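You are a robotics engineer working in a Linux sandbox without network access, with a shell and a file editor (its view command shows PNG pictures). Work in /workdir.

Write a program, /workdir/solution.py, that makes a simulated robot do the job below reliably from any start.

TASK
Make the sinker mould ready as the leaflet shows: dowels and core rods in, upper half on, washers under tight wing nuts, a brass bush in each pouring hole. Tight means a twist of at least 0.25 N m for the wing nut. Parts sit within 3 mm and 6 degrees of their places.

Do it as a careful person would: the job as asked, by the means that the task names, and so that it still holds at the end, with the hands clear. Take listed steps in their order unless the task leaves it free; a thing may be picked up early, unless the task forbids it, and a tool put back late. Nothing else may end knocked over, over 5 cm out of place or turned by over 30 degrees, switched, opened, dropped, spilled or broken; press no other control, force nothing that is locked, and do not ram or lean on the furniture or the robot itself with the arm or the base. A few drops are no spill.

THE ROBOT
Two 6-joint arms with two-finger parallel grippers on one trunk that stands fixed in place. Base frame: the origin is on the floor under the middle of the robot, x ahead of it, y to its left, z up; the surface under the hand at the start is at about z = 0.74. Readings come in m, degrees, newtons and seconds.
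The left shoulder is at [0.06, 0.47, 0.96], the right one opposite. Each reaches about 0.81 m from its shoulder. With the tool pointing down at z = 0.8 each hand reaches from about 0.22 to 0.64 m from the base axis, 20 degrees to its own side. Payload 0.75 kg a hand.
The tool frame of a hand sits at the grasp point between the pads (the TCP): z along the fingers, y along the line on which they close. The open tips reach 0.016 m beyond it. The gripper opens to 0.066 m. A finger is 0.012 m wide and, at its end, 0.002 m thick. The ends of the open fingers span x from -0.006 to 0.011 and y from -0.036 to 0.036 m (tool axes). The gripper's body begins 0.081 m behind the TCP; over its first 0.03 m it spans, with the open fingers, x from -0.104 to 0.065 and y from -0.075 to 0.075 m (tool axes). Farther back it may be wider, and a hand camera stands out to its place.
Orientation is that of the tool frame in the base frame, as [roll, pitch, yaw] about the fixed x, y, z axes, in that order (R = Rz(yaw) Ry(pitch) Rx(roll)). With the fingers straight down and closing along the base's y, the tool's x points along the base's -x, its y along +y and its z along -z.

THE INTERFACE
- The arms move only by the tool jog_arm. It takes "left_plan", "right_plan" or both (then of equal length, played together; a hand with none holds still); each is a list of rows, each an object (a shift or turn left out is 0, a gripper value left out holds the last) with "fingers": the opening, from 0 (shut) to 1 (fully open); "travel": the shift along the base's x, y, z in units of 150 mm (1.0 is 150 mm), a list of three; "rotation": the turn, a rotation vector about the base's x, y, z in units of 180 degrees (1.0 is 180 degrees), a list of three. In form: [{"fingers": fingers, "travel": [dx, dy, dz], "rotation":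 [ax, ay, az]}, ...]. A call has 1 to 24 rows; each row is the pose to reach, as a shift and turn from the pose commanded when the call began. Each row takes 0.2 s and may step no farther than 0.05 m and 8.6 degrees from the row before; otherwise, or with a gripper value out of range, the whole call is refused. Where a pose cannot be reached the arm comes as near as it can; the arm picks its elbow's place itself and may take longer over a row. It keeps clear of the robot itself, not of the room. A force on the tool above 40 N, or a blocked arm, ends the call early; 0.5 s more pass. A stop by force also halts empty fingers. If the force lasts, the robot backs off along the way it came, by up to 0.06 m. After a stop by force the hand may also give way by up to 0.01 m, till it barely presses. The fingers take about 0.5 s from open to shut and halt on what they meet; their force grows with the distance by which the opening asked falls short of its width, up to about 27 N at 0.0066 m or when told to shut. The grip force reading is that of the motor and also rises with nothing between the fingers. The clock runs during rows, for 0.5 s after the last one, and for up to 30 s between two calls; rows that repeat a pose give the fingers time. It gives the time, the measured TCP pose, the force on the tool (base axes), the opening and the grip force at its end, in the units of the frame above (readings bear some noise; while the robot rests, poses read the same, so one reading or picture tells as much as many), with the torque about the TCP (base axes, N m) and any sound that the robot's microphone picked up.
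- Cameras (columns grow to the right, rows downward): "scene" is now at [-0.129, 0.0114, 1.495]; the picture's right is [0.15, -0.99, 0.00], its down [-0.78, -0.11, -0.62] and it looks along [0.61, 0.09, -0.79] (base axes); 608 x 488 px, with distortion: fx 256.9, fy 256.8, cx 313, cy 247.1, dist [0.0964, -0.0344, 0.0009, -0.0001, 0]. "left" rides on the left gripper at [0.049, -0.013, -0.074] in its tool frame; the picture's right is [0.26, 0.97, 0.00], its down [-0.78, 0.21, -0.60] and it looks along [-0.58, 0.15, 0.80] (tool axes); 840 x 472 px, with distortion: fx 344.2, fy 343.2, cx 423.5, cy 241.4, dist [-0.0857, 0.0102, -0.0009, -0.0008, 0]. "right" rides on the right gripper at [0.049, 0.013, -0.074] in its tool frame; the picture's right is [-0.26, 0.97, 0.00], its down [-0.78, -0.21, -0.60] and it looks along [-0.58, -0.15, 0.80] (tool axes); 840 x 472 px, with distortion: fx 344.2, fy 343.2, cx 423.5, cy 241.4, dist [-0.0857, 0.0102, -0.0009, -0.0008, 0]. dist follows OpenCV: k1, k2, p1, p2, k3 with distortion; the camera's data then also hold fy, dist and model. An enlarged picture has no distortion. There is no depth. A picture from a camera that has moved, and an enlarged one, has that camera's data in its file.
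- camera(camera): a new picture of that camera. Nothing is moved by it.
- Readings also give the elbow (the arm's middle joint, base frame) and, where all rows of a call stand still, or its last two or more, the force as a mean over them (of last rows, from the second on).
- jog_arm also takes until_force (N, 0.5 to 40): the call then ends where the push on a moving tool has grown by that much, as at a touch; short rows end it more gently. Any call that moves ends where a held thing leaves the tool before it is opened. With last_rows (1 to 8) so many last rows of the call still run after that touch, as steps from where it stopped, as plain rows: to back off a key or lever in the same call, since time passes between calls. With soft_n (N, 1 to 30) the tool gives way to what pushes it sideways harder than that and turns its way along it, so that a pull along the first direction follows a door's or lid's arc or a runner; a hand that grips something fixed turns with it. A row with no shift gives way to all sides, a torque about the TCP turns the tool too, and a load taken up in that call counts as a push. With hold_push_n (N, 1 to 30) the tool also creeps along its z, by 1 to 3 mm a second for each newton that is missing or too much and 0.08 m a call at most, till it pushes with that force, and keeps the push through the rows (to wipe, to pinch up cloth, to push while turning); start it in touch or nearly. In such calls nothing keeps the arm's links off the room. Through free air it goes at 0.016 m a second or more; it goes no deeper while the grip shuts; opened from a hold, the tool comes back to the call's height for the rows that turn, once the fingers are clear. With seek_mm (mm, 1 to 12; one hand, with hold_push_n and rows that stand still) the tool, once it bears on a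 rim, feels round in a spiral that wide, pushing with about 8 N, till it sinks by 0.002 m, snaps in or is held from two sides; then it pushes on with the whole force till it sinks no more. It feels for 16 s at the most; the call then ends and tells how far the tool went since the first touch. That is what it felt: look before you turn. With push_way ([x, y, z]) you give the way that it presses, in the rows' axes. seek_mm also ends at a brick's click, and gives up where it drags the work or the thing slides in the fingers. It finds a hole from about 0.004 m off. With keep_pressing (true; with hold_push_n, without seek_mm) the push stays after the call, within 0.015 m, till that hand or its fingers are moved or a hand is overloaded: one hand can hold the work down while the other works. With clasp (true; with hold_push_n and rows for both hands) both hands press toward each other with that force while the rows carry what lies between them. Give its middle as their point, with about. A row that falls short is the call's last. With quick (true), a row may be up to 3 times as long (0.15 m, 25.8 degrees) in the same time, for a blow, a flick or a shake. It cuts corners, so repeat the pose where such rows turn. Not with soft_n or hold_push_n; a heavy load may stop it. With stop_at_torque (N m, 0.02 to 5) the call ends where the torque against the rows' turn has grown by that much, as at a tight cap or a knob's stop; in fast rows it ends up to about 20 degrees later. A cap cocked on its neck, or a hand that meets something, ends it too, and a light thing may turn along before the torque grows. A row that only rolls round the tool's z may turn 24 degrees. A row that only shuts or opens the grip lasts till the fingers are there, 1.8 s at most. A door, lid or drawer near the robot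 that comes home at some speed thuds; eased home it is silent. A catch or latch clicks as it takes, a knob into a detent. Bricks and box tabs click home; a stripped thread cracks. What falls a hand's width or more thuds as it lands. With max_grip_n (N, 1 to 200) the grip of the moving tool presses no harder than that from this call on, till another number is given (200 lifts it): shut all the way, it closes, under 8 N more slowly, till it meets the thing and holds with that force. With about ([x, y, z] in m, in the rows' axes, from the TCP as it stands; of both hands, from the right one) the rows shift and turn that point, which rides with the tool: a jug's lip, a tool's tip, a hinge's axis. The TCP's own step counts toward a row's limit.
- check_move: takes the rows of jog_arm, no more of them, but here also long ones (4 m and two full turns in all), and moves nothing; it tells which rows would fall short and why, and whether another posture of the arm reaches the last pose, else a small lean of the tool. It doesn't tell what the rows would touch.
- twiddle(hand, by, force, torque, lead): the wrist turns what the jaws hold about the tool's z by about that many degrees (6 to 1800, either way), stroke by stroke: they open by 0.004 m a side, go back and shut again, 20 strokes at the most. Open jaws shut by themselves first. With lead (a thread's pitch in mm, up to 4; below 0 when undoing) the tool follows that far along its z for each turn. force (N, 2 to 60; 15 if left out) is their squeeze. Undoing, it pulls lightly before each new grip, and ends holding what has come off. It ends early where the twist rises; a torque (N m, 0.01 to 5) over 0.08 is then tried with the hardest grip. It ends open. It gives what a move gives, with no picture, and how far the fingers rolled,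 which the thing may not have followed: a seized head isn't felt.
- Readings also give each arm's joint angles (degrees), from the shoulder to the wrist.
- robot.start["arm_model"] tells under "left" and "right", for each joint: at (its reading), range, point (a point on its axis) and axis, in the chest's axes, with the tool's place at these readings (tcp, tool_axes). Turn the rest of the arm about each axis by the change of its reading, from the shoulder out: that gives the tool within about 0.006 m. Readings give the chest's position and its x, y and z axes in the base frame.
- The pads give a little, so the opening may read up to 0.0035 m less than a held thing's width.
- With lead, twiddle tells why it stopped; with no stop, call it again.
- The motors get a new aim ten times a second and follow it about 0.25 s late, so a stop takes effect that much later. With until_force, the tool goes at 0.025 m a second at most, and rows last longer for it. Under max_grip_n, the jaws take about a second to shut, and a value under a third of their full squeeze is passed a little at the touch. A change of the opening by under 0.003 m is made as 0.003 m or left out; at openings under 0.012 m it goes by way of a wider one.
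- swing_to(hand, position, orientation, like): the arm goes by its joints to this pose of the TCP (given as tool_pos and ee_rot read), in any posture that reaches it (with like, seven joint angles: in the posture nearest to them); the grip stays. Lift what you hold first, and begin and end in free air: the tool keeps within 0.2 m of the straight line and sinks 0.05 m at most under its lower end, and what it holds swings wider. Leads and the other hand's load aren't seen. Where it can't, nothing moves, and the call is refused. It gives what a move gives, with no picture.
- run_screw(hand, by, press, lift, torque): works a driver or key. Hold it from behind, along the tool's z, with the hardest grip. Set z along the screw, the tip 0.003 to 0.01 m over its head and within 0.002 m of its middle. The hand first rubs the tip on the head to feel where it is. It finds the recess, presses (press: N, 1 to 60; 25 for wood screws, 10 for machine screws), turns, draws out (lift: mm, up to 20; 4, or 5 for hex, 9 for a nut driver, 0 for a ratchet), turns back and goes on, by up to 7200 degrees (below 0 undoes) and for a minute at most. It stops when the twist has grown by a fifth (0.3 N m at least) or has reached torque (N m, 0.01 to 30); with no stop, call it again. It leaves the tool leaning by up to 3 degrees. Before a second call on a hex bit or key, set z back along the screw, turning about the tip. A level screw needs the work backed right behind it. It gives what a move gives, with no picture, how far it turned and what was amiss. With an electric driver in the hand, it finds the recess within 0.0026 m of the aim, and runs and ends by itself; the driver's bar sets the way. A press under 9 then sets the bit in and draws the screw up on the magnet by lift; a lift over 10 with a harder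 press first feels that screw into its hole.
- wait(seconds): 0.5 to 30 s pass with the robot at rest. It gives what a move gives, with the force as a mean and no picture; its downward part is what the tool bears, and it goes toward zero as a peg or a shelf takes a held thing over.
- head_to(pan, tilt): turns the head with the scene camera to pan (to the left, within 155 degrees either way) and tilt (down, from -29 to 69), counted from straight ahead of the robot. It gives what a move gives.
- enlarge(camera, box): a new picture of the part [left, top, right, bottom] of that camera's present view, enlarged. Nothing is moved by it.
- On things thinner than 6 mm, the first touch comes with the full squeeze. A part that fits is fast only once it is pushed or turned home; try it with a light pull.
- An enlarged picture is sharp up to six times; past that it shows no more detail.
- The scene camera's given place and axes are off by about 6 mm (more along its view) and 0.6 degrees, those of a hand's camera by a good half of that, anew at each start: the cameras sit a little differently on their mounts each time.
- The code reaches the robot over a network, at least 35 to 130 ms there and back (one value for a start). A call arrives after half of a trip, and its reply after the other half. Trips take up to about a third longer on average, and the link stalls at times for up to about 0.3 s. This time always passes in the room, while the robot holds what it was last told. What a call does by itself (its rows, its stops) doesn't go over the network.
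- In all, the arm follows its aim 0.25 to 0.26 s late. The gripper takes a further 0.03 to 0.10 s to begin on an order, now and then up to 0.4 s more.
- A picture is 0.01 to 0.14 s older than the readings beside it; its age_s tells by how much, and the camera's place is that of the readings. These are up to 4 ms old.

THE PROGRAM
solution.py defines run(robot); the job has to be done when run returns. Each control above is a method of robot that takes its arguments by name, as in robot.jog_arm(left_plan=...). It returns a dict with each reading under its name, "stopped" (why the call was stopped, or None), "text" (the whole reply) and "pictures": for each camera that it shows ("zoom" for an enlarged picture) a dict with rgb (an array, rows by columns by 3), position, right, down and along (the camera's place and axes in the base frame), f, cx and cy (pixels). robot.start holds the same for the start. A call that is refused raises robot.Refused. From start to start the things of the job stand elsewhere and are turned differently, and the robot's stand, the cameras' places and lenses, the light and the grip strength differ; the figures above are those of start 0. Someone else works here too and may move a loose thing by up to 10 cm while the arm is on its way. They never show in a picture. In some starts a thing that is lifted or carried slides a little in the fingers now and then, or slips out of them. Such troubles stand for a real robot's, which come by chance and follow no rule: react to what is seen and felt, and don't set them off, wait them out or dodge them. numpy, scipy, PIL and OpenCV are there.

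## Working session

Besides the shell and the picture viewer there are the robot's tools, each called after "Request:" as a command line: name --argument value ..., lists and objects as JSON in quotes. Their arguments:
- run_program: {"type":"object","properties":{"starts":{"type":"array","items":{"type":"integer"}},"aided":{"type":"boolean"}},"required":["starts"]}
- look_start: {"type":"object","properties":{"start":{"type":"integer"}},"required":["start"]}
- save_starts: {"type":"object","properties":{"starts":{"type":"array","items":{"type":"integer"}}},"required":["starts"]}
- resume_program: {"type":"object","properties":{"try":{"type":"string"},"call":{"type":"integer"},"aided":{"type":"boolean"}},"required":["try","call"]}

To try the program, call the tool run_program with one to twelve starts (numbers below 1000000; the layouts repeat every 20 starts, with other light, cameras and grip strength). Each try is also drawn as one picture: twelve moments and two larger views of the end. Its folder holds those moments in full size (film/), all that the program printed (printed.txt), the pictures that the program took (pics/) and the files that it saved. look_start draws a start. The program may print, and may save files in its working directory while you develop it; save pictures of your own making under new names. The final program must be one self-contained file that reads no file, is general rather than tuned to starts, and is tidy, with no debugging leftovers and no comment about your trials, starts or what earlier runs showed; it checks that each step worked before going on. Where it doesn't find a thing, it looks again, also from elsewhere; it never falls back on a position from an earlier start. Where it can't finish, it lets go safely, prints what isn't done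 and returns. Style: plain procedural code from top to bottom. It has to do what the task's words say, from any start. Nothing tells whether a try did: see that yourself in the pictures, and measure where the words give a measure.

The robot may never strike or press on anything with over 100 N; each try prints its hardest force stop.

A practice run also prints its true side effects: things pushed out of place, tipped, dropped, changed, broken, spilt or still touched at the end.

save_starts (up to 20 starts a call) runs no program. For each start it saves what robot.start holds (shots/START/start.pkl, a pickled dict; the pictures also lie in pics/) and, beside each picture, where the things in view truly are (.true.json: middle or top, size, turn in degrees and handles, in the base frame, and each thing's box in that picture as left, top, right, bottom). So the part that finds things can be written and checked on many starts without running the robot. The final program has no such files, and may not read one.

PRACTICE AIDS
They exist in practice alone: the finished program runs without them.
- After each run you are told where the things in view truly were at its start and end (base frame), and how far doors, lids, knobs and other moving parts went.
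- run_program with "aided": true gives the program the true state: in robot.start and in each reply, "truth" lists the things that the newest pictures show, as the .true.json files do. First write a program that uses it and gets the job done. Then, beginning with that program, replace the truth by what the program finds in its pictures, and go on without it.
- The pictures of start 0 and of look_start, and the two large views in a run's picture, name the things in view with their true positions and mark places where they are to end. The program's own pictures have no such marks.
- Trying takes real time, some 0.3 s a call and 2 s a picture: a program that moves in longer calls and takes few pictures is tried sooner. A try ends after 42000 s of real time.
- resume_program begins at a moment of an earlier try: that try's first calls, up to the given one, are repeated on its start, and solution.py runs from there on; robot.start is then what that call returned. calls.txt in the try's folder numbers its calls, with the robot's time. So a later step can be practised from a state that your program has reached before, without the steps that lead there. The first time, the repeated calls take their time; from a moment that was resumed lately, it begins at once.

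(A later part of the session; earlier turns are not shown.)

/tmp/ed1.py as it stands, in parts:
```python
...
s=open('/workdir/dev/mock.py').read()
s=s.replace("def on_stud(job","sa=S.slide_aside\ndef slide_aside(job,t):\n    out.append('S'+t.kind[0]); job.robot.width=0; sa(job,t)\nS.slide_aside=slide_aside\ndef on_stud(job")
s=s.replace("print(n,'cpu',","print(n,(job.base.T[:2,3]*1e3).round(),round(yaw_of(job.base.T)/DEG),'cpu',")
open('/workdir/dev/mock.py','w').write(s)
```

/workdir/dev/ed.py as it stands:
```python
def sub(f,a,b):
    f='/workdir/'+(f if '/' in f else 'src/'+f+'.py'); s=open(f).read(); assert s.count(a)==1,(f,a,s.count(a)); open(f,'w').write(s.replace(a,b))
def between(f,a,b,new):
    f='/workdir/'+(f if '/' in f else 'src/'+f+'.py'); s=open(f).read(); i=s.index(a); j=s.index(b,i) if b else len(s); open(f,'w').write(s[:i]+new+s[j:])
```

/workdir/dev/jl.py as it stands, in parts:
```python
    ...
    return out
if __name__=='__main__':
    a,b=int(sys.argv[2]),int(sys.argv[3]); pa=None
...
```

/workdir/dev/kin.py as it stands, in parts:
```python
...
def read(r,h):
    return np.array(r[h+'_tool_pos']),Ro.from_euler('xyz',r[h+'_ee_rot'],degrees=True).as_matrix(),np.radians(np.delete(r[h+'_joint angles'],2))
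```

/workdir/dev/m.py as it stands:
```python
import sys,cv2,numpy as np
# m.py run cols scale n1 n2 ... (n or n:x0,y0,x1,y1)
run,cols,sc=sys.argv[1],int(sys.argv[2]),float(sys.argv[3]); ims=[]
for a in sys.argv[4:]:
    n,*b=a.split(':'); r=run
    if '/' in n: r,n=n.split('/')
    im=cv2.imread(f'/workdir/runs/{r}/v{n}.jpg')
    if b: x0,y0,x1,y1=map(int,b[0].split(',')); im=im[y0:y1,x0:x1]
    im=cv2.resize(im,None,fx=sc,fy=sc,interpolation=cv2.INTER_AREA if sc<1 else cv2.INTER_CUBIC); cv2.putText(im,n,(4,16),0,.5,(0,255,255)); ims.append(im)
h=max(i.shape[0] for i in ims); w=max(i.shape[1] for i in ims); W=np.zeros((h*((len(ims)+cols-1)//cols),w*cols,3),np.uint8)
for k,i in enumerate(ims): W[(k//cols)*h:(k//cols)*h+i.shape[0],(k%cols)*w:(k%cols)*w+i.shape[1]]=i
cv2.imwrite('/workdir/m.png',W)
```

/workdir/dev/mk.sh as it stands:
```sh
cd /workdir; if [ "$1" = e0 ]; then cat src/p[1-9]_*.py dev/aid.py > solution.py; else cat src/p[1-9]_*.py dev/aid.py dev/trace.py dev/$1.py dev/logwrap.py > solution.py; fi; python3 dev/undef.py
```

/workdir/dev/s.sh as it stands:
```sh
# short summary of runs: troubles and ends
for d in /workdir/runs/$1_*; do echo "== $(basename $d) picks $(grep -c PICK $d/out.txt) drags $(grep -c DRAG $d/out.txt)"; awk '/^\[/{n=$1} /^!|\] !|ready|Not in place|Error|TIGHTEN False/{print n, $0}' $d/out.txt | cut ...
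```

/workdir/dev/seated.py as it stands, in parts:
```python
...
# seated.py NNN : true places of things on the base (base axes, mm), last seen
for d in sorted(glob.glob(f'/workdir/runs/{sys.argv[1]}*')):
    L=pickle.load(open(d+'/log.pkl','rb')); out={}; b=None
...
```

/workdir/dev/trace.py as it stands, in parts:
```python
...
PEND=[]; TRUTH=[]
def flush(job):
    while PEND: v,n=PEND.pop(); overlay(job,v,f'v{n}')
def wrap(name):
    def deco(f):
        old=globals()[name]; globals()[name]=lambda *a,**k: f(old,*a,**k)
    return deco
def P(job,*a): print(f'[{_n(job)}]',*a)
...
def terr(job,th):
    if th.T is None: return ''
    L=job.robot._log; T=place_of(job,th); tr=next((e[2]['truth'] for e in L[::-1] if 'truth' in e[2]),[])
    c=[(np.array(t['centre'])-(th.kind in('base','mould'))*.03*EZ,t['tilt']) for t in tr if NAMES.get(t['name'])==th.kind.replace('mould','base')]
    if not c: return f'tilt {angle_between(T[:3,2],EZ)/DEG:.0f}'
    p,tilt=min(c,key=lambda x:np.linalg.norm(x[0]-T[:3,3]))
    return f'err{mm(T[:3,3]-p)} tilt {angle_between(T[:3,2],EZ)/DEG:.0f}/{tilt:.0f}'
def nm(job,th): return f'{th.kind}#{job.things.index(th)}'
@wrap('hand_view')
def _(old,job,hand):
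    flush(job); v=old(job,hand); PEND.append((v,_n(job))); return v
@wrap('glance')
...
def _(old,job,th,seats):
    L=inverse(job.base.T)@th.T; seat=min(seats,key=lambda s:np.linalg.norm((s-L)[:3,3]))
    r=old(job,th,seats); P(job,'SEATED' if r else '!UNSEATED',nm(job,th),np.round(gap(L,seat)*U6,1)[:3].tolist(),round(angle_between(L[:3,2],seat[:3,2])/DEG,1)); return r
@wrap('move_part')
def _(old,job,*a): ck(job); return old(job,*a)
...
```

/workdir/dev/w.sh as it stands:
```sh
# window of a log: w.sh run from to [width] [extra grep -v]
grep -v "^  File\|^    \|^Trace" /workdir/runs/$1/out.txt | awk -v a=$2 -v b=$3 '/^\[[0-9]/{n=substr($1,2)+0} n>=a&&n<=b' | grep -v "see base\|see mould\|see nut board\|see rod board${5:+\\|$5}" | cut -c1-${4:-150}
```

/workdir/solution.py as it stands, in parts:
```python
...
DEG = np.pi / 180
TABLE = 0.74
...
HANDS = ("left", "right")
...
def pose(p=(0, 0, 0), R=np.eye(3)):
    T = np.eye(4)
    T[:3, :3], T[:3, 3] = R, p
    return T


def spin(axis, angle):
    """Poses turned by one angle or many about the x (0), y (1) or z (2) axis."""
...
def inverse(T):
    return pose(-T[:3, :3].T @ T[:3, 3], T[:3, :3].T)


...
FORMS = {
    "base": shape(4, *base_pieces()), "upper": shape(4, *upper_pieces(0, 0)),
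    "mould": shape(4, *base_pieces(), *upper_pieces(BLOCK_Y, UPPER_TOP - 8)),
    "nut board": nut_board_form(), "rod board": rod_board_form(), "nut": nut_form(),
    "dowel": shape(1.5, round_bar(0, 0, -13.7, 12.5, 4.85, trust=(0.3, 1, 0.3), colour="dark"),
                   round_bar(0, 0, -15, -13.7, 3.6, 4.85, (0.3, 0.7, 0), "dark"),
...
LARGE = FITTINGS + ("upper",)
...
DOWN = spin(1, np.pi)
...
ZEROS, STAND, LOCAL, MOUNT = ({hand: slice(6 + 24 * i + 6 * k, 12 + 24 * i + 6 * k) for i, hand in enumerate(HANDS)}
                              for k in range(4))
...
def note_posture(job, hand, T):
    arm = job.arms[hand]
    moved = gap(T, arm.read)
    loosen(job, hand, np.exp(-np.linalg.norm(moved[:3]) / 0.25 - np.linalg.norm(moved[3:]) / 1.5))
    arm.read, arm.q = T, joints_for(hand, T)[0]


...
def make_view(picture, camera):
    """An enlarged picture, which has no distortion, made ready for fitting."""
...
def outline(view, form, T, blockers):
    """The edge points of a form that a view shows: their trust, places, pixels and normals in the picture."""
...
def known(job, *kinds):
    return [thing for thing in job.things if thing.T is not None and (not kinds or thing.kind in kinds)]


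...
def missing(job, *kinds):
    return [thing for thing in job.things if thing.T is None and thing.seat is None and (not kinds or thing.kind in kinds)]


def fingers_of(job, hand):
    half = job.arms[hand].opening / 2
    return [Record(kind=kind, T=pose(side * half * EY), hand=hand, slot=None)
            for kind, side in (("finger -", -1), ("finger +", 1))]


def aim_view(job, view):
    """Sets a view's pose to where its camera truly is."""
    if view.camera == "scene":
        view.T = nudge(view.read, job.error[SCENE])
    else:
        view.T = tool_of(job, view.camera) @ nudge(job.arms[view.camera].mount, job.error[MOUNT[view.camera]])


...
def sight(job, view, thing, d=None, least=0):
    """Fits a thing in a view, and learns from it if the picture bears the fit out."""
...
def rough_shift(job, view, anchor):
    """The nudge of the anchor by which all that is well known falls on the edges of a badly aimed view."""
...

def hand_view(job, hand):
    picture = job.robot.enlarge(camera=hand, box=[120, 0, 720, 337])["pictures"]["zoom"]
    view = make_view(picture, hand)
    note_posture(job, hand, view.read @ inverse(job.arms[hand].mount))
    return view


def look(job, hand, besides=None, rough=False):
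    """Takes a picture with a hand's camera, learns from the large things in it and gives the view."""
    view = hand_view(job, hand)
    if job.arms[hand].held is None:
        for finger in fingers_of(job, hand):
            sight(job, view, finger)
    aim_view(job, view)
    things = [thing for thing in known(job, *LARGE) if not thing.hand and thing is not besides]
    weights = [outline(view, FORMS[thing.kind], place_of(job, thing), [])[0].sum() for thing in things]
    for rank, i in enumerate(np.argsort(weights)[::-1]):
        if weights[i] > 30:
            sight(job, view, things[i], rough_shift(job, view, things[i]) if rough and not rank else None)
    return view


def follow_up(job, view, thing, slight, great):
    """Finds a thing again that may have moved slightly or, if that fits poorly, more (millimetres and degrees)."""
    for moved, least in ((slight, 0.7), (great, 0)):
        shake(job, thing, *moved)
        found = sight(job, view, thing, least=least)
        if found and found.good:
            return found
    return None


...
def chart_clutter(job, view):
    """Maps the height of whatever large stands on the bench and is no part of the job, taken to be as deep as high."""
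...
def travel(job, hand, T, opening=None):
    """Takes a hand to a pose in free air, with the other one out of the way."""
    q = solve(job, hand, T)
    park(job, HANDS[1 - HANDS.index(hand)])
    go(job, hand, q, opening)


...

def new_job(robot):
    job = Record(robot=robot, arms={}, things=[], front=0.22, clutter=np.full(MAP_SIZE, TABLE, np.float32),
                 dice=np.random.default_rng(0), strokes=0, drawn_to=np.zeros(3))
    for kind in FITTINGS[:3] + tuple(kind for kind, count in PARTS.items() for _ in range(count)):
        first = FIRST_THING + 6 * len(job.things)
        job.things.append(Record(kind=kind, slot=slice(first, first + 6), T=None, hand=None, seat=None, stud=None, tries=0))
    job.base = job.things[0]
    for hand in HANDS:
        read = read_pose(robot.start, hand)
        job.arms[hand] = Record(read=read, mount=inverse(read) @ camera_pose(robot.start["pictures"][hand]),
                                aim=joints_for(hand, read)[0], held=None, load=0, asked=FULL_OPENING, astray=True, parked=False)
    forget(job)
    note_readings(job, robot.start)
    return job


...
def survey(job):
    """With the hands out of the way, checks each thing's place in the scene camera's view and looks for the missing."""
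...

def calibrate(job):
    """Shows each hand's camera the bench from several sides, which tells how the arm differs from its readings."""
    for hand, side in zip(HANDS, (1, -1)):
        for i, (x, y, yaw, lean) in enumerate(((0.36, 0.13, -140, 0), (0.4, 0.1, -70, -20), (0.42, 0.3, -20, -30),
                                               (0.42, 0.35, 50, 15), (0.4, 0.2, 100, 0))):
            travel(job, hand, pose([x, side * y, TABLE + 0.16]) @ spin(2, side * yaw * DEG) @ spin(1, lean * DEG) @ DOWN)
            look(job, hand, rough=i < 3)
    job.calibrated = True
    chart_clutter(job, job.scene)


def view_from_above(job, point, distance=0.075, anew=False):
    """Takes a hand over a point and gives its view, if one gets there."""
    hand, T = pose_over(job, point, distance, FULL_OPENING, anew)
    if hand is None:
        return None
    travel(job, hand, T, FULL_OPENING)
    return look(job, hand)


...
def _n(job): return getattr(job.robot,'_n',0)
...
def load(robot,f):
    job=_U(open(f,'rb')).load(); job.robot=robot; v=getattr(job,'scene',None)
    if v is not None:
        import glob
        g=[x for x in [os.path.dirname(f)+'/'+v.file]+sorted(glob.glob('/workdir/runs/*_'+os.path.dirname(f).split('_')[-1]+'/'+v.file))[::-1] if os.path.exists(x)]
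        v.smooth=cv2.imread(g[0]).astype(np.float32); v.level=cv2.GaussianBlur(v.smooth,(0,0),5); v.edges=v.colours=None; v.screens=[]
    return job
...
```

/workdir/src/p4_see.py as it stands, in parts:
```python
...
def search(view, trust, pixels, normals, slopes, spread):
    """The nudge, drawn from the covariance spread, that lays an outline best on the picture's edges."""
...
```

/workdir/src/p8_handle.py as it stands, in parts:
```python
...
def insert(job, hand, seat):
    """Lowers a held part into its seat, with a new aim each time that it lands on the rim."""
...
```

```bash
cd /workdir; ls runs | grep 034; bash dev/s.sh 034 130 16 | grep -v "UNSEATED [a-z]*#[0-9]* \[-*0.0, -*0.0, -*0.0\]"; free -g | head -2; df -h /workdir | tail -1
```

```text
034_start101
034_start102
034_start103
034_start104
034_start105
034_start106
034_start108
034_start110
034_start111
034_start113
034_start114
034_start115
== 034_start101 picks 24 drags 6
[138] !! the right arm stopped: stopped in row 3 (right hand): the force on the tool passed its limit at 40 N (the readings are fr
[186] [186] !UNSEATED dowel#3 [-125.8, -165.1, -5.3] 2.4
[186] [186] !UNSEATED dowel#4 [-103.9, -401.4, -18.4] 0.9
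[218] [218] !UNSEATED dowel#3 [-1.4, -0.7, 2.1] 5.2
[218] !! the dowel does not sit right
[232] [232] !UNSEATED dowel#4 [-282.1, -401.2, -18.1] 1.0
[265] [265] !UNSEATED rod#5 [393.2, -20.6, -20.9] 113.9
[265] [265] !UNSEATED rod#6 [211.1, 88.7, -13.4] 151.8
[265] [265] !UNSEATED rod#7 [313.6, 133.1, -13.6] 177.3
[265] [265] !UNSEATED rod#8 [170.4, 67.1, -13.2] 151.8
[265] [265] !UNSEATED rod#9 [84.2, 101.5, -26.1] 67.0
[319] [319] !UNSEATED rod#5 [427.9, -20.7, -20.9] 113.9
[319] [319] !UNSEATED rod#7 [348.2, 133.0, -13.5] 177.2
[319] [319] !UNSEATED rod#8 [205.0, 67.0, -13.2] 151.8
[319] [319] !UNSEATED rod#9 [118.7, 101.3, -26.1] 67.0
[350] [350] !UNSEATED rod#5 [461.9, -20.4, -20.9] 113.8
== 034_start102 picks 2 drags 4
[152] [152] !UNSEATED dowel#3 [-129.0, -163.3, -5.8] 1.6
[152] [152] !UNSEATED dowel#4 [-215.0, -35.8, -17.0] 1.4
[189] [189] !UNSEATED dowel#4 [5.4, -2.0, 7.2] 3.1
[189] !! the dowel does not sit right
[205] [205] !UNSEATED dowel#3 [-128.9, -163.1, -5.7] 1.7
[205] [205] !UNSEATED dowel#4 [-54.1, -68.0, -26.9] 92.4
[236] !! the right arm stopped: stopped (right hand): the force on the tool passed its limit at 40 N (the readings are from after 
== 034_start103 picks 1 drags 1
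[60] [60] !inspect bush#17 False [607.9, 378.8, 762.6] [-205.3, 6.4, -13.4] err[-6.4, -8.8, -1.8] tilt 51/90
[72] [72] !inspect rod#5 False [506.9, 500.9, 757.6] [-86.5, 5.5, -1.9] err[-9.6, -3.6, -2.3] tilt 97/0
[78] [78] !inspect rod#9 False [431.6, 534.3, 752.4] None 
[86] [86] !inspect bush#16 False [406.4, 413.6, 750.8] None 
[101] !! the right arm stopped: stopped in row 5 (right hand): the force on the tool passed its limit at 40 N (the readings are fr
[105] !! the right arm stopped: stopped in row 4 (right hand): the force on the tool passed its limit at 40 N (the readings are fr
[109] !! the right arm stopped: stopped in row 3 (right hand): the force on the tool passed its limit at 40 N (the readings are fr
[113] !! the right arm stopped: stopped in row 3 (right hand): the force on the tool passed its limit at 40 N (the readings are fr
[117] !! the right arm stopped: stopped in row 3 (right hand): the force on the tool passed its limit at 40 N (the readings are fr
[117] !! the right arm stopped: stopped in row 5 (right hand): the force on the tool passed its limit at 40 N (the readings are fr
[153] [153] !inspect rod#7 False [497.1, 380.3, 756.7] [-73.5, 122.0, -0.9] err[-6.4, -7.6, -2.2] tilt 88/0
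[159] [159] !inspect rod#8 False [499.1, 426.8, 756.2] [-63.5, -123.0, 1.5] err[-61.4, -9.2, -0.4] tilt 92/0
[173] [173] !inspect bush#18 False [609.0, 332.2, 762.3] None 
== 034_start104 picks 3 drags 4
[183] [183] !UNSEATED dowel#3 [-262.9, -324.8, -16.9] 2.7
[183] [183] !UNSEATED dowel#4 [-315.2, -105.3, -4.6] 0.1
[216] [216] !UNSEATED dowel#3 [-441.1, -324.8, -16.9] 2.6
== 034_start105 picks 4 drags 3
[140] [140] !UNSEATED dowel#3 [-201.4, -51.2, -17.2] 0.5
[140] [140] !UNSEATED dowel#4 [-160.4, -48.4, -16.9] 0.4
[170] [170] !UNSEATED dowel#4 [-338.4, -48.2, -16.9] 0.5
[198] [198] !UNSEATED rod#5 [418.7, -215.7, -20.8] 84.6
[198] [198] !UNSEATED rod#6 [304.5, -109.9, -13.3] 166.9
[198] [198] !UNSEATED rod#7 [250.2, -96.9, -13.2] 179.0
[198] [198] !UNSEATED rod#8 [204.1, -97.5, -13.1] 179.0
[198] [198] !UNSEATED rod#9 [134.5, -63.2, -13.4] 166.8
[229] [229] !UNSEATED rod#5 [418.9, -215.1, -20.8] 84.5
[229] [229] !UNSEATED rod#6 [304.7, -109.4, -13.3] 166.9
[229] [229] !UNSEATED rod#8 [204.3, -97.0, -13.1] 179.0
[229] [229] !UNSEATED rod#9 [134.7, -62.7, -13.4] 166.8
== 034_start106 picks 25 drags 2
[122] [122] !UNSEATED dowel#3 [-175.9, -209.5, -18.1] 2.8
[122] [122] !UNSEATED dowel#4 [-174.4, -278.7, -1.3] 1.0
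[178] [178] !UNSEATED dowel#3 [-354.7, -210.5, -18.2] 2.7
[214] [214] !UNSEATED rod#5 [76.3, 163.7, -7.0] 94.3
[214] [214] !UNSEATED rod#6 [360.5, 259.9, -21.2] 64.5
[214] [214] !UNSEATED rod#7 [223.6, 226.7, -12.9] 136.7
[214] [214] !UNSEATED rod#8 [190.0, 195.3, -12.9] 136.7
[214] [214] !UNSEATED rod#9 [156.6, 163.8, -13.3] 136.9
[256] [256] !UNSEATED rod#6 [399.5, 263.7, -21.3] 64.9
[256] [256] !UNSEATED rod#7 [262.4, 231.3, -13.0] 137.1
[256] [256] !UNSEATED rod#8 [228.6, 200.1, -12.9] 137.1
[256] [256] !UNSEATED rod#9 [195.0, 168.8, -13.3] 137.3
[261] !! the rod is not where it was
[278] [278] !UNSEATED rod#6 [399.7, 264.2, -21.2] 64.9
[278] [278] !UNSEATED rod#7 [262.7, 231.9, -12.9] 137.1
[278] [278] !UNSEATED rod#8 [228.8, 200.7, -12.9] 137.1
== 034_start108 picks 3 drags 1
[103] [103] !UNSEATED dowel#3 [198.0, 64.9, -16.5] 1.5
[103] [103] !UNSEATED dowel#4 [247.7, 205.8, -4.8] 1.1
[132] [132] !UNSEATED dowel#3 [375.9, 65.3, -16.5] 1.4
[162] [162] !UNSEATED dowel#3 [-0.2, 0.2, 3.1] 0.5
[162] !! the dowel does not sit right
[176] [176] !UNSEATED rod#5 [-240.2, -112.4, -13.7] 27.5
[176] [176] !UNSEATED rod#6 [-360.8, -113.4, -21.1] 163.5
[176] [176] !UNSEATED rod#7 [-158.1, -70.0, -13.3] 27.6
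[176] [176] !UNSEATED rod#8 [-199.0, -91.3, -13.2] 27.6
[176] [176] !UNSEATED rod#9 [-281.1, -133.7, -13.5] 27.3
== 034_start110 picks 23 drags 5
[96] !! the left arm stopped: stopped in row 3 (left hand): the force on the tool passed its limit at 40 N (the readings are from 
[172] [172] !UNSEATED dowel#3 [-232.9, -223.7, -5.0] 2.9
[172] [172] !UNSEATED dowel#4 [-279.4, -110.8, -4.9] 0.4
[206] [206] !UNSEATED dowel#3 [-411.2, -223.5, -4.9] 2.9
[234] [234] !UNSEATED rod#5 [311.8, -236.6, -13.1] 90.4
[234] [234] !UNSEATED rod#6 [89.2, -69.6, -13.8] 118.2
[234] [234] !UNSEATED rod#7 [163.8, -93.2, -13.1] 176.0
[234] [234] !UNSEATED rod#8 [260.4, -120.0, -13.1] 158.1
[234] [234] !UNSEATED rod#9 [209.8, -90.1, -13.1] 175.9
[375] !! the rod does not go in
[403] [403] !UNSEATED rod#5 [311.8, -236.4, -13.1] 90.4
[403] [403] !UNSEATED rod#6 [89.1, -69.5, -13.8] 118.2
[403] [403] !UNSEATED rod#7 [26.5, -145.5, -25.3] 151.9
[403] [403] !UNSEATED rod#8 [260.3, -119.9, -13.2] 158.1
[403] [403] !UNSEATED rod#9 [209.7, -90.0, -13.1] 175.9
[438] [438] !UNSEATED rod#5 [312.1, -236.4, -13.1] 90.4
== 034_start111 picks 26 drags 3
[167] [167] !UNSEATED dowel#3 [258.1, 63.3, -5.2] 0.5
[167] [167] !UNSEATED dowel#4 [172.3, 124.0, -5.4] 3.2
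[199] [199] !UNSEATED dowel#4 [350.0, 124.0, -5.3] 3.2
[232] [232] !UNSEATED rod#5 [-444.0, -13.4, -25.2] 177.6
[232] [232] !UNSEATED rod#6 [-270.1, 96.8, -12.8] 2.9
[232] [232] !UNSEATED rod#7 [-339.3, 59.6, -13.0] 44.3
[232] [232] !UNSEATED rod#8 [-208.0, 96.2, -13.0] 0.4
[232] [232] !UNSEATED rod#9 [-162.0, 96.5, -12.9] 0.4
[248] !! the mould is not where it was
[275] [275] !UNSEATED rod#5 [-444.3, -13.5, -25.1] 177.7
[275] [275] !UNSEATED rod#6 [-403.5, 37.4, -25.0] 30.3
[275] [275] !UNSEATED rod#7 [-339.3, 59.4, -13.0] 44.3
[275] [275] !UNSEATED rod#8 [-208.1, 95.9, -13.0] 0.5
[275] [275] !UNSEATED rod#9 [-162.1, 96.2, -12.9] 0.4
[306] [306] !UNSEATED rod#5 [-477.2, -14.3, -25.1] 177.7
[306] [306] !UNSEATED rod#6 [-436.2, 36.4, -24.9] 30.1
== 034_start113 picks 25 drags 5
[165] [165] !UNSEATED dowel#3 [323.9, 76.7, -5.5] 3.1
[165] [165] !UNSEATED dowel#4 [288.8, -42.3, -16.6] 1.1
[192] [192] !UNSEATED dowel#4 [466.7, -42.0, -16.5] 1.1
[223] [223] !UNSEATED rod#5 [-164.2, 103.6, -13.1] 0.4
[223] [223] !UNSEATED rod#6 [-256.3, 103.5, -13.2] 0.5
[223] [223] !UNSEATED rod#7 [-210.2, 103.5, -13.1] 0.4
[223] [223] !UNSEATED rod#8 [-302.4, 103.2, -13.0] 0.5
[223] [223] !UNSEATED rod#9 [-119.4, 65.6, -13.0] 24.0
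[335] !! the rod does not go in
[362] [362] !UNSEATED rod#5 [-164.0, 103.6, -13.1] 0.4
[362] [362] !UNSEATED rod#6 [-256.1, 103.5, -13.2] 0.5
[362] [362] !UNSEATED rod#7 [-31.6, 132.5, -25.2] 32.4
[362] [362] !UNSEATED rod#8 [-302.1, 103.2, -13.0] 0.4
[362] [362] !UNSEATED rod#9 [-119.2, 65.6, -13.1] 23.9
[429] [429] !UNSEATED rod#5 [-198.0, 103.5, -13.2] 0.4
[429] [429] !UNSEATED rod#6 [-290.1, 103.2, -13.2] 0.5
== 034_start114 picks 15 drags 2
[116] [116] !UNSEATED dowel#3 [-226.9, -303.9, -4.8] 0.3
[116] [116] !UNSEATED dowel#4 [-125.6, -274.6, -4.6] 0.6
[146] [146] !UNSEATED dowel#4 [-304.4, -273.7, -4.4] 0.6
[169] [169] !UNSEATED dowel#4 [-52.2, 46.2, -17.7] 2.2
[207] [207] !UNSEATED rod#5 [124.1, 26.9, -13.5] 152.0
[207] [207] !UNSEATED rod#6 [164.7, 48.6, -13.2] 152.0
[207] [207] !UNSEATED rod#7 [282.6, 145.6, -13.2] 158.5
[207] [207] !UNSEATED rod#8 [388.1, 77.3, -20.4] 70.0
[207] [207] !UNSEATED rod#9 [205.6, 70.0, -13.5] 152.1
[243] [243] !UNSEATED rod#5 [158.8, 26.6, -13.6] 152.1
[243] [243] !UNSEATED rod#6 [199.4, 48.3, -13.3] 152.1
[243] [243] !UNSEATED rod#7 [317.4, 145.2, -13.2] 158.4
[243] [243] !UNSEATED rod#8 [422.9, 76.8, -20.4] 70.1
[273] [273] !UNSEATED rod#5 [193.4, 26.8, -13.5] 152.0
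[273] [273] !UNSEATED rod#7 [351.9, 145.6, -13.2] 158.5
[273] [273] !UNSEATED rod#8 [457.4, 77.2, -20.4] 70.0
== 034_start115 picks 20 drags 1
[120] [120] !UNSEATED dowel#3 [-99.5, -200.8, -4.8] 0.7
[120] [120] !UNSEATED dowel#4 [-242.6, -142.6, -4.3] 3.1
[149] [149] !UNSEATED dowel#4 [-420.5, -142.8, -4.3] 3.1
[183] [183] !UNSEATED dowel#4 [0.1, -0.1, 2.6] 0.7
[183] !! the dowel does not sit right
[198] [198] !UNSEATED rod#5 [472.6, -56.9, -20.3] 84.1
[198] [198] !UNSEATED rod#6 [359.4, 33.4, -12.9] 119.8
[198] [198] !UNSEATED rod#7 [250.0, -12.2, -12.6] 168.6
[198] [198] !UNSEATED rod#8 [295.1, -3.2, -12.7] 168.6
[198] [198] !UNSEATED rod#9 [205.0, -21.3, -12.8] 168.6
[228] [228] !UNSEATED rod#6 [393.4, 33.4, -12.8] 119.8
[228] [228] !UNSEATED rod#7 [284.0, -12.3, -12.6] 168.6
[228] [228] !UNSEATED rod#8 [329.1, -3.3, -12.7] 168.6
[228] [228] !UNSEATED rod#9 [239.0, -21.3, -12.8] 168.6
[294] [294] !UNSEATED rod#6 [428.3, 35.1, -12.8] 119.9
[294] [294] !UNSEATED rod#7 [319.0, -10.8, -12.6] 168.5
               total        used        free      shared  buff/cache   available
Mem:               3           0           2           0           0           3
/dev/vda        252G  6.1G   76G   8% /
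```

```bash
cd /workdir; python3 - <<'E'
import sys; sys.path.insert(0,'dev')
from ed import *
sub('dev/trace.py',"r=old(job,th,seats); P(job,","r=old(job,th,seats)\n    if np.linalg.norm((L-seat)[:3,3])<.015 and th.sure: P(job,")
E
cat > dev/s.py <<'E'
import sys,glob,re
# s.py NNN [max items] : troubles of each run on one line
for d in sorted(glob.glob(f'/workdir/runs/{sys.argv[1]}*')):
    try: t=open(d+'/out.txt').read()
    except OSError: continue
    n=0; out=[]
    for l in t.split('\n'):
        m=re.match(r'\[(\d+)\]',l); n=m.group(1) if m else n
        if l.startswith('!'): out.append(f"{n}:"+re.sub(r'stopped: .*(40 N|left the tool|out of reach|blocked).*',r'\1',l.lstrip('! ')).replace('the ','')[:42])
        elif '!inspect' in l: out.append(f"{n}:?"+l.split()[2])
        elif 'SLIDE' in l or 'BEAR' in l: out.append(f"{n}:bear")
        elif re.search('ready|Not in place|Error|TIGHTEN False',l): out.append(l[:50])
    k=int(sys.argv[2]) if len(sys.argv)>2 else 12
    if len(out)>k: out=out[:k-1]+[f'..{len(out)-k}..']+out[-1:]
    print(d.split('start')[-1],f"p{t.count('PICK')} d{t.count('DRAG')} n{n}",'|',' | '.join(out))
E
python3 dev/s.py 034 16; cat dev/logwrap.py; tail -3 runs/034_start105/printed.txt | cut -c1-200
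```

```text
101 p24 d6 n1402 | 138:right arm 40 N | 218:dowel does not sit right | 1232:left arm left tool | The mould is ready.
102 p2 d4 n263 | 189:dowel does not sit right | 236:right arm 40 N
103 p1 d1 n221 | 60:?bush#17 | 72:?rod#5 | 78:?rod#9 | 86:?bush#16 | 101:right arm 40 N | 105:right arm 40 N | 109:right arm 40 N | 113:right arm 40 N | 117:right arm 40 N | 117:right arm 40 N | 153:?rod#7 | 159:?rod#8 | 173:?bush#18
104 p3 d4 n216 | 
105 p4 d3 n232 | 
106 p25 d2 n1095 | 261:rod is not where it was | 706:fingers missed nut | The mould is ready.
108 p3 d1 n273 | 162:dowel does not sit right
110 p23 d5 n1498 | 96:left arm 40 N | 375:rod does not go in | 1326:bush does not go in | The mould is ready.
111 p26 d3 n1596 | 248:mould is not where it was | 543:upper does not sit right | 856:nut is not where it was | 874:nut is not where it was | 892:nut is not where it was | 1098:bush does not sit right | 1247:no grip for bush | 1478:bush does not go in | 1517:fingers missed bush | The mould is ready.
113 p25 d5 n1486 | 335:rod does not go in | 433:rod is not where it was | 772:rod does not go in | The mould is ready.
114 p15 d2 n1057 | 739:?nut#13 | 781:no nut is to be had | 839:no nut is to be had | 879:?nut#13 | 901:no nut is to be had | 960:?nut#13 | 963:no nut is to be had | 963:FORGET | 1054:no nut is to be had | Not in place: 1 nut, 5 bush
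115 p20 d1 n949 | 183:dowel does not sit right | The mould is ready.

class _Logged:
    def __init__(s, robot):
        s._r = robot; s.start = robot.start; s.Refused = robot.Refused; s._log = []; s._n = 0
        s._add('start', {}, robot.start)
    def _add(s, n, k, r):
        d = {a: b for a, b in r.items() if a != 'pictures'}
        d['pictures'] = {c: {a: b for a, b in p.items() if a != 'rgb'} for c, p in r.get('pictures', {}).items()}
        s._log.append((n, k, d))
    def note(s, **k): s._log.append(('note', k, {}))
    def __getattr__(s, n):
        def f(**k):
            r = getattr(s._r, n)(**k); s._n += 1; s._add(n, k, r); return r
        return f
_run = run
def run(robot):
    import pickle, sys, traceback, contextlib
    w = _Logged(robot)
    with open('out.txt', 'w', buffering=1) as f, contextlib.redirect_stdout(f):
        try: _run(w)
        except Exception: traceback.print_exc(file=f)
        finally: pickle.dump(w._log, open('log.pkl', 'wb'))
```

```bash
cd /workdir; head -12 runs/034_start103/out.txt | cut -c1-170; bash dev/w.sh 034_start103 38 101 150 | cut -c1-150 | head -40; ls runs/034_start103 | grep "^v" | sort -V | head -14 | tr '\n' ' '; python3 dev/m.py 034_start103 4 0.38 20 22 24 26 28 31 33 35 37 39 2>&1 | tail -1
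```

```text
[18] discover first, missing []
[18] SURVEY doubts []
[41] inspect nut#14 True [410.6, -207.6, 747.5] [-1.7, -0.4, 1.9] tilt 90
[43] inspect washer#11 True [479.7, -176.5, 754.3] [-6.3, 2.1, 8.0] err[-1.7, 20.6, 1.3] tilt 2/0
[45] inspect washer#12 True [479.2, -115.6, 754.3] [-6.3, 1.2, 8.1] err[-2.2, 20.6, 1.4] tilt 3/0
[47]   see upper  0.85 w178 [-0.1, 0.0, -0.2, 0.1, 0.5, -0.0] err[-0.8, 21.9, 0.5] tilt 0/0
[47] inspect upper#10 True [604.1, -203.0, 760.8] [0.2, -0.1, -0.3] err[-0.8, 21.9, 0.5] tilt 0/0
[49] inspect dowel#3 True [665.7, -268.8, 744.0] [4.5, 0.1, -0.8] err[5.2, 21.3, -1.7] tilt 100/90
[51] inspect dowel#4 True [692.3, -246.6, 754.8] [2.8, -1.1, -1.5] err[3.1, 21.2, -1.7] tilt 0/0
[53] inspect nut#13 True [544.8, -302.8, 759.8] [-0.3, 0.1, -0.2] tilt 89
[56] inspect bush#18 True [607.3, 332.6, 762.3] [-0.0, 14.0, -0.7] err[-1.8, -9.4, -3.3] tilt 6/0
[60] discover left [('bush#17', [402.6, 385.2, 749.2])]
[41] inspect nut#14 True [410.6, -207.6, 747.5] [-1.7, -0.4, 1.9] tilt 90
[43] inspect washer#11 True [479.7, -176.5, 754.3] [-6.3, 2.1, 8.0] err[-1.7, 20.6, 1.3] tilt 2/0
[45] inspect washer#12 True [479.2, -115.6, 754.3] [-6.3, 1.2, 8.1] err[-2.2, 20.6, 1.4] tilt 3/0
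[47]   see upper  0.85 w178 [-0.1, 0.0, -0.2, 0.1, 0.5, -0.0] err[-0.8, 21.9, 0.5] tilt 0/0
[47] inspect upper#10 True [604.1, -203.0, 760.8] [0.2, -0.1, -0.3] err[-0.8, 21.9, 0.5] tilt 0/0
[49] inspect dowel#3 True [665.7, -268.8, 744.0] [4.5, 0.1, -0.8] err[5.2, 21.3, -1.7] tilt 100/90
[51] inspect dowel#4 True [692.3, -246.6, 754.8] [2.8, -1.1, -1.5] err[3.1, 21.2, -1.7] tilt 0/0
[53] inspect nut#13 True [544.8, -302.8, 759.8] [-0.3, 0.1, -0.2] tilt 89
[56] inspect bush#18 True [607.3, 332.6, 762.3] [-0.0, 14.0, -0.7] err[-1.8, -9.4, -3.3] tilt 6/0
[60] discover left [('bush#17', [402.6, 385.2, 749.2])]
[60] !inspect bush#17 False [607.9, 378.8, 762.6] [-205.3, 6.4, -13.4] err[-6.4, -8.8, -1.8] tilt 51/90
[62] inspect rod#7 True [497.1, 380.3, 756.9] [-0.9, 15.9, 1.8] err[-3.8, -8.7, 0.7] tilt 91/0
[64] inspect rod#8 True [495.6, 333.9, 757.3] [-0.2, 16.0, 1.5] err[-3.6, -9.1, 0.8] tilt 91/0
[68] inspect rod#6 True [498.8, 427.0, 756.4] [6.4, 44.7, 2.7] err[-3.8, -8.3, 1.1] tilt 89/0
[72] discover left [('rod#5', [420.4, 506.4, 755.7])]
[72] !inspect rod#5 False [506.9, 500.9, 757.6] [-86.5, 5.5, -1.9] err[-9.6, -3.6, -2.3] tilt 97/0
[74] inspect bush#15 True [553.9, 539.9, 750.9] [-1.5, -30.0, 1.6] err[-4.6, -9.1, 1.5] tilt 91/90
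[78] discover left ['rod#9']
[78] !inspect rod#9 False [431.6, 534.3, 752.4] None 
[80] discover left ['rod#9']
[80] inspect rod#5 True [420.4, 506.4, 755.7] [8.6, -5.8, -2.5] err[-1.0, -9.3, -4.8] tilt 93/0
[82] discover left ['rod#9']
[82] inspect bush#19 True [422.6, 452.2, 750.1] [5.3, -33.5, -4.8] err[3.9, -13.3, -5.7] tilt 28/0
[86] discover left ['rod#9', 'bush#16']
[86] !inspect bush#16 False [406.4, 413.6, 750.8] None 
[88] discover left ['rod#9', 'bush#16']
[88] inspect bush#17 True [402.8, 385.2, 749.2] [2.9, -1.7, 1.8] err[-3.3, -10.5, -0.0] tilt 89/90
[88] PICK upper#10 [605.4, -204.6, 760.6] up [-0.0, 0.01, 1.0] right grip 9 cost 1.2/1.0
[91]   see upper  0.84 w156 [0.1, 0.2, -0.1, 0.2, 0.5, -0.0] err[0.4, 20.5, 0.5] tilt 0/0
[93]   see upper  0.82 w112 [0.1, 0.1, -0.1, 0.0, 0.1, 0.0] err[0.5, 20.6, 0.4] tilt 0/0
[94]   jaws 62.0 -> 62.0 N 0.0
[99]   jaws 0.0 -> 51.9 N 33.3
[101]   see upper held 0.81 w91 [0.5, -0.0, -0.2, 1.3, -0.2, -0.2] err[0.0, 19.7, 0.2] tilt 3/3
[101] SET DOWN [510.0, -460.0, 748.0] [0. 0. 1.] q [-1. 45. 80. -0. 68. -0.]
!! the right arm stopped: stopped in row 5 (right hand): the force on the tool passed its limit at 40 N (the readings are from after the stop); the co
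v18.jpg v20.jpg v22.jpg v24.jpg v26.jpg v28.jpg v31.jpg v33.jpg v35.jpg v37.jpg v39.jpg v41.jpg v43.jpg v45.jpg 
```

View /workdir/m.png

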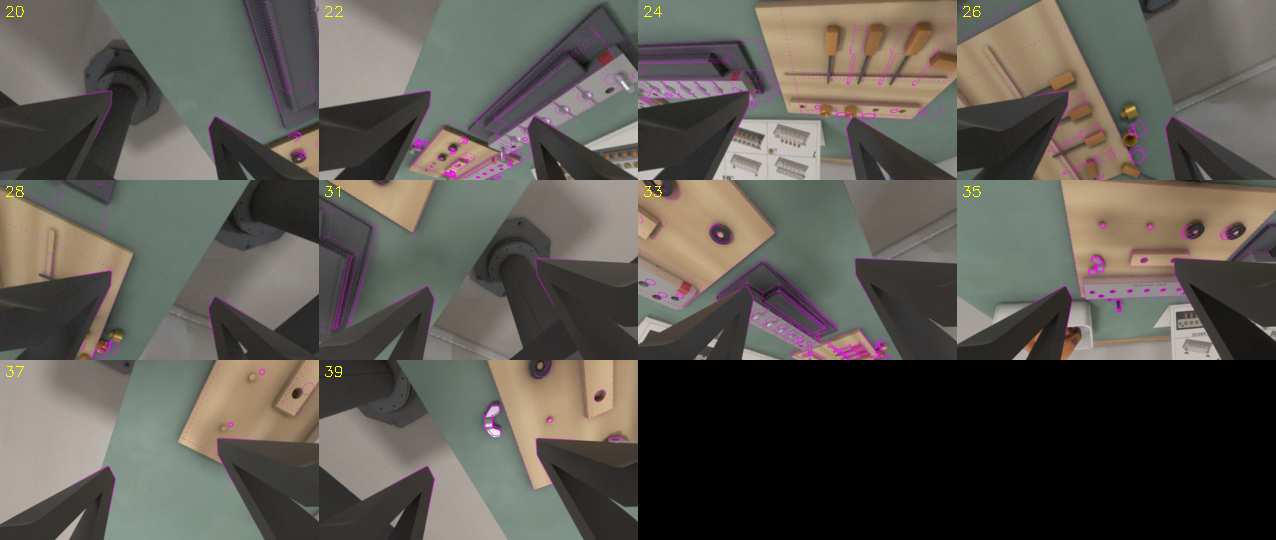

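```bash
cd /workdir; ls runs/034_start103 | grep -v "^[vc][0-9]" | tr '\n' ' '; ls runs/034_start103/pics | head -40 | tr '\n' ' '; ls runs/034_start106/pics | wc -l;  cat runs/034_start106/pics/$(ls runs/034_start106/pics | grep zoom.*json | sed -n 12p) | tr -d ' \n' | cut -c1-500; echo; cat dev/replay.py; du -sh runs | cut -f1
```

```text
out.txt pics printed.txt scene179.jpg scene88.jpg solution.py 000_left.json 000_left.png 000_right.json 000_right.png 000_scene.json 000_scene.png 010_scene.json 010_scene.png 011_zoom.json 011_zoom.png 012_zoom.json 012_zoom.png 013_zoom.json 013_zoom.png 014_zoom.json 014_zoom.png 015_zoom.json 015_zoom.png 016_zoom.json 016_zoom.png 017_zoom.json 017_zoom.png 018_zoom.json 018_zoom.png 019_zoom.json 019_zoom.png 020_zoom.json 020_zoom.png 023_zoom.json 023_zoom.png 025_zoom.json 025_zoom.png 028_zoom.json 028_zoom.png 030_zoom.json 030_zoom.png 033_zoom.json 033_zoom.png 037_zoom.json 037_zoom.png 506
{"position":[0.3643,0.1628,0.9503],"right":[0.8253,0.5528,-0.1157],"down":[0.3903,-0.41,0.8243],"along":[0.4083,-0.7254,-0.5542],"f":429.8,"cx":423.9,"cy":341.5,"age_s":0.099}

import sys,pickle,glob,os,time; sys.path.insert(0,'/workdir'); sys.path.insert(0,'/workdir/dev')
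import solution
from solution import *
from util import session,rgb,montage,load as loadpic
SETS=[0,1,22,3,24,25,26,27,28,9,10,11,32,33,34,15,36,37,18,39]
class Replay:
    def __init__(s,n):
        s.P,s.L=session(f'/workdir/data/s{n}'); s.start=dict(s.L[0][2]); s.i=0; s.truth=s.start['truth']
    def head_to(s,**k): return {}
    def nxt(s,name):
        p=s.P[s.i]; s.i+=1; rgb(p); return dict(p['read'],pictures={name:p})
    def camera(s,**k): return s.nxt('scene')
    def enlarge(s,**k): return s.nxt('zoom')
def errors(job,truth):
    out=[]
    for t in truth:
        k=NAMES.get(t['name']) or ('nut' if 'nut' in t['name'] and 'board' not in t['name'] else None)
        if not k: continue
        c=np.array(t['centre'])-(k=='base')*.03*EZ; c2=known(job,k)
        if not c2: out.append((k,np.full(3,999.),0,t['tilt'])); continue
        th=min(c2,key=lambda x:np.linalg.norm(x.T[:3,3]-c)); tilt=np.degrees(angle_between(th.T[:3,2],EZ))
        if k=='rod': tilt=abs(tilt-90); t=dict(t,tilt=0 if t['tilt']==90 else t['tilt'])
        if k in('base','upper'): tilt+=abs((yaw_of(th.T)/DEG-t['yaw']+180)%360-180)
        out.append((k,(th.T[:3,3]-c)*1e3,tilt,t['tilt']))
    return out
3.9G
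```

```bash
cd /workdir; cat > /tmp/ed1.py <<'E'
import sys; sys.path.insert(0,'/workdir/dev')
from ed import *
between('p4_see','def hand_view','def follow_up','''def hand_view(job, hand):
    return make_view(job.robot.enlarge(camera=hand, box=[120, 0, 720, 337])["pictures"]["zoom"], hand)


def large_in(job, view, besides=None):
    """The large things in a hand's view with the weights of their outlines, the weightiest first."""
    note_posture(job, view.camera, view.read @ inverse(job.arms[view.camera].mount))
    aim_view(job, view)
    things = [thing for thing in known(job, *LARGE) if not thing.hand and thing is not besides]
    weights = [outline(view, FORMS[thing.kind], thing.T, [])[0].sum() for thing in things]
    return [(things[i], weights[i]) for i in np.argsort(weights)[::-1] if weights[i] > 30]


def study(job, view, besides=None, rough=False):
    """Learns from the fingers and the large things in a hand's view, and gives the fits of the latter."""
    things = large_in(job, view, besides)
    if job.arms[view.camera].held is None:
        for finger in fingers_of(job, view.camera):
            sight(job, view, finger)
    fits = [sight(job, view, thing, rough_shift(job, view, thing) if rough and not rank else None)
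            for rank, (thing, _) in enumerate(things)]
    return [found for found in fits if found]


def look(job, hand, besides=None):
    view = hand_view(job, hand)
    study(job, view, besides)
    return view


''')
between('p9_job','def calibrate','def view_from_above','''def study_all(job, views):
    """Learns from a hand's first views, trying other orders of them if they don't come to agree."""
    def memory():
        return job.error.copy(), job.P.copy(), [thing.T for thing in job.things]

    def recall(error, P, places):
        job.error, job.P = error.copy(), P.copy()
        for thing, T in zip(job.things, places):
            thing.T = T

    before, outcomes = memory(), []
    order = sorted(views, key=lambda view: -sum(weight ** 0.5 for _, weight in large_in(job, view)))
    for first in range(len(views)):
        recall(*before)
        fits = [found for view in order[first:] + order[:first] for found in study(job, view, rough=True)]
        large_in(job, views[-1])
        outcomes.append((sum(found.weight * found.support for found in fits) / sum([found.weight for found in fits], 1), memory()))
        if outcomes[-1][0] > GOOD_AGREEMENT:
            break
    recall(*max(outcomes, key=lambda outcome: outcome[0])[1])


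def calibrate(job):
    """Shows each hand's camera the bench from several sides, which tells how the arm differs from its readings."""
    for hand, side in zip(HANDS, (1, -1)):
        views = []
        for x, y, yaw, lean in ((0.36, 0.13, -140, 0), (0.4, 0.1, -70, -20), (0.42, 0.3, -20, -30),
                                (0.42, 0.35, 50, 15), (0.4, 0.2, 100, 0)):
            travel(job, hand, pose([x, side * y, TABLE + 0.16]) @ spin(2, side * yaw * DEG) @ spin(1, lean * DEG) @ DOWN)
            views.append(hand_view(job, hand))
        study_all(job, views)
    job.calibrated = True
    chart_clutter(job, job.scene)


''')
sub('p9_job','def new_job(robot):','GOOD_AGREEMENT = 0.9\n\n\ndef new_job(robot):')
sub('dev/trace.py',"""@wrap('hand_view')
def _(old,job,hand):
    flush(job); v=old(job,hand); PEND.append((v,_n(job))); return v""","""@wrap('look')
def _(old,job,hand,*a):
    flush(job); v=old(job,hand,*a); PEND.append((v,_n(job))); return v
@wrap('calibrate')
def _(old,job): old(job); P(job,'CALIBRATED',[(t.kind,terr(job,t)) for t in known(job,'base','upper')],(job.error[ZEROS['left']]/DEG).round(1),(job.error[ZEROS['right']]/DEG).round(1))""")
E
python3 /tmp/ed1.py; bash dev/mk.sh e0; cat > dev/cal.py <<'E'
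import sys,glob,json,pickle,time; sys.path.insert(0,'/workdir')
import solution as S
from solution import *
ST=pickle.load(open('/workdir/runs/034_start106/log.pkl','rb'))[0][2]
class Pics:
    def __init__(s,d): s.f=[f for f in sorted(glob.glob(d+'/pics/*.json')) if not '/000_' in f]; s.start=ST
    def nxt(s,name):
        f=s.f.pop(0); p=json.load(open(f)); p['rgb']=cv2.imread(f[:-4]+'png')[...,::-1].copy(); return dict(pictures={name:p})
    def camera(s,**k): return s.nxt('scene')
    def enlarge(s,**k): return s.nxt('zoom')
S.park=S.travel=lambda *a:None
st=S.study; acc=[]
def study(job,view,*a,**k):
    f=st(job,view,*a,**k); acc.append((view.camera,sum(x.weight*x.support for x in f),sum(x.weight for x in f))); return f
S.study=study
if __name__=='__main__':
  for d in sys.argv[1:]:
    job=new_job(Pics(d)); job.arms['left'].opening=job.arms['right'].opening=.066; acc.clear(); survey(job); t=time.time(); calibrate(job)
    print(d[-3:],round(time.time()-t),len(missing(job)),*[h[0]+str([round(sum(a[1] for a in g)/(1+sum(a[2] for a in g)),2) for A in [[a for a in acc if a[0]==h]] for g in [A[i:i+5] for i in range(0,len(A),5)]]).replace('np.float64','').replace('(','').replace(')','')+str((job.error[ZEROS[h]]/DEG).round(1)[3:]) for h in HANDS],flush=True)
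E
cd dev; (python3 cal.py ../runs/034_start10[1-8] ../runs/033_start100 > /tmp/c1 2>&1 & python3 cal.py ../runs/034_start11* ../runs/033_start10[79] ../runs/033_start112 > /tmp/c2 2>&1; wait); cat /tmp/c1 /tmp/c2 | cut -c1-200
```

```text
101 27 0 l[0.79, 0.79, 0.79, 0.79, 0.79][ 3.  -0.  -1.1] r[0.78, 0.78, 0.78, 0.78, 0.78][ 1.1  3.4 -2.1]
102 28 0 l[0.8, 0.8, 0.8, 0.8, 0.8][ 0.1 -2.1 -0.6] r[0.78, 0.78, 0.74, 0.77, 0.77][-0.9  1.7  2.1]
103 26 0 l[0.78, 0.77, 0.47, 0.78, 0.78][ 1.8  0.8 -1.2] r[0.79, 0.79, 0.79, 0.79, 0.79][ 1.1  2.2 -0.5]
104 26 0 l[0.79, 0.78, 0.79, 0.79, 0.79][1.3 0.1 2.5] r[0.78, 0.78, 0.78, 0.78, 0.78][-2.4  0.3 -0.2]
105 21 0 l[0.8, 0.8, 0.8, 0.8, 0.8][ 2.8 -1.   0.8] r[0.79, 0.79, 0.8, 0.79, 0.8][-3.4 -1.3 -0.4]
106 21 0 l[0.81, 0.8, 0.8, 0.81, 0.81][ 2.9 -0.1 -1.7] r[0.8, 0.8, 0.77, 0.8, 0.79][-1.7 -1.2  0.4]
108 26 0 l[0.8, 0.79, 0.8, 0.79, 0.8][2.9 0.  0.9] r[0.82, 0.81, 0.82, 0.82, 0.82][-1.8 -0.2 -0.5]
100 26 0 l[0.82, 0.82, 0.82, 0.82, 0.82][ 1.5 -0.5 -1.5] r[0.79, 0.79, 0.79, 0.79, 0.79][ 1.7 -2.8  1.7]
110 26 0 l[0.8, 0.8, 0.79, 0.79, 0.8][-5.  -0.   0.4] r[0.81, 0.81, 0.81, 0.81, 0.81][-1.2 -1.4 -2.7]
111 27 0 l[0.8, 0.8, 0.8, 0.8, 0.8][-1.4 -3.4  3.1] r[0.79, 0.79, 0.79, 0.79, 0.79][-1.1 -0.6  1.6]
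113 27 0 l[0.81, 0.81, 0.81, 0.8, 0.81][ 0.7  0.4 -2.3] r[0.8, 0.8, 0.8, 0.8, 0.8][-4.2 -1.   4.1]
114 27 0 l[0.77, 0.77, 0.77, 0.77, 0.76][ 3.  -0.8  0.9] r[0.79, 0.79, 0.79, 0.79, 0.68][0.2 0.7 1.9]
115 24 0 l[0.81, 0.8, 0.8, 0.8, 0.8][4.4 1.5 3.2] r[0.82, 0.82, 0.82, 0.82, 0.82][ 1.3 -0.8 -1.6]
107 25 0 l[0.81, 0.8, 0.81, 0.8, 0.8][-1.2  1.6 -0.9] r[0.8, 0.8, 0.8, 0.8, 0.8][ 1.4 -2.2 -0.3]
109 24 0 l[0.77, 0.77, 0.77, 0.77, 0.77][2.4 1.4 2.3] r[0.82, 0.82, 0.82, 0.82, 0.82][ 0.9 -0.7 -2. ]
112 22 0 l[0.8, 0.8, 0.8, 0.8, 0.8][-2.1 -1.2  2.3] r[0.78, 0.78, 0.78, 0.79, 0.78][-1.3  1.2 -2.2]
```

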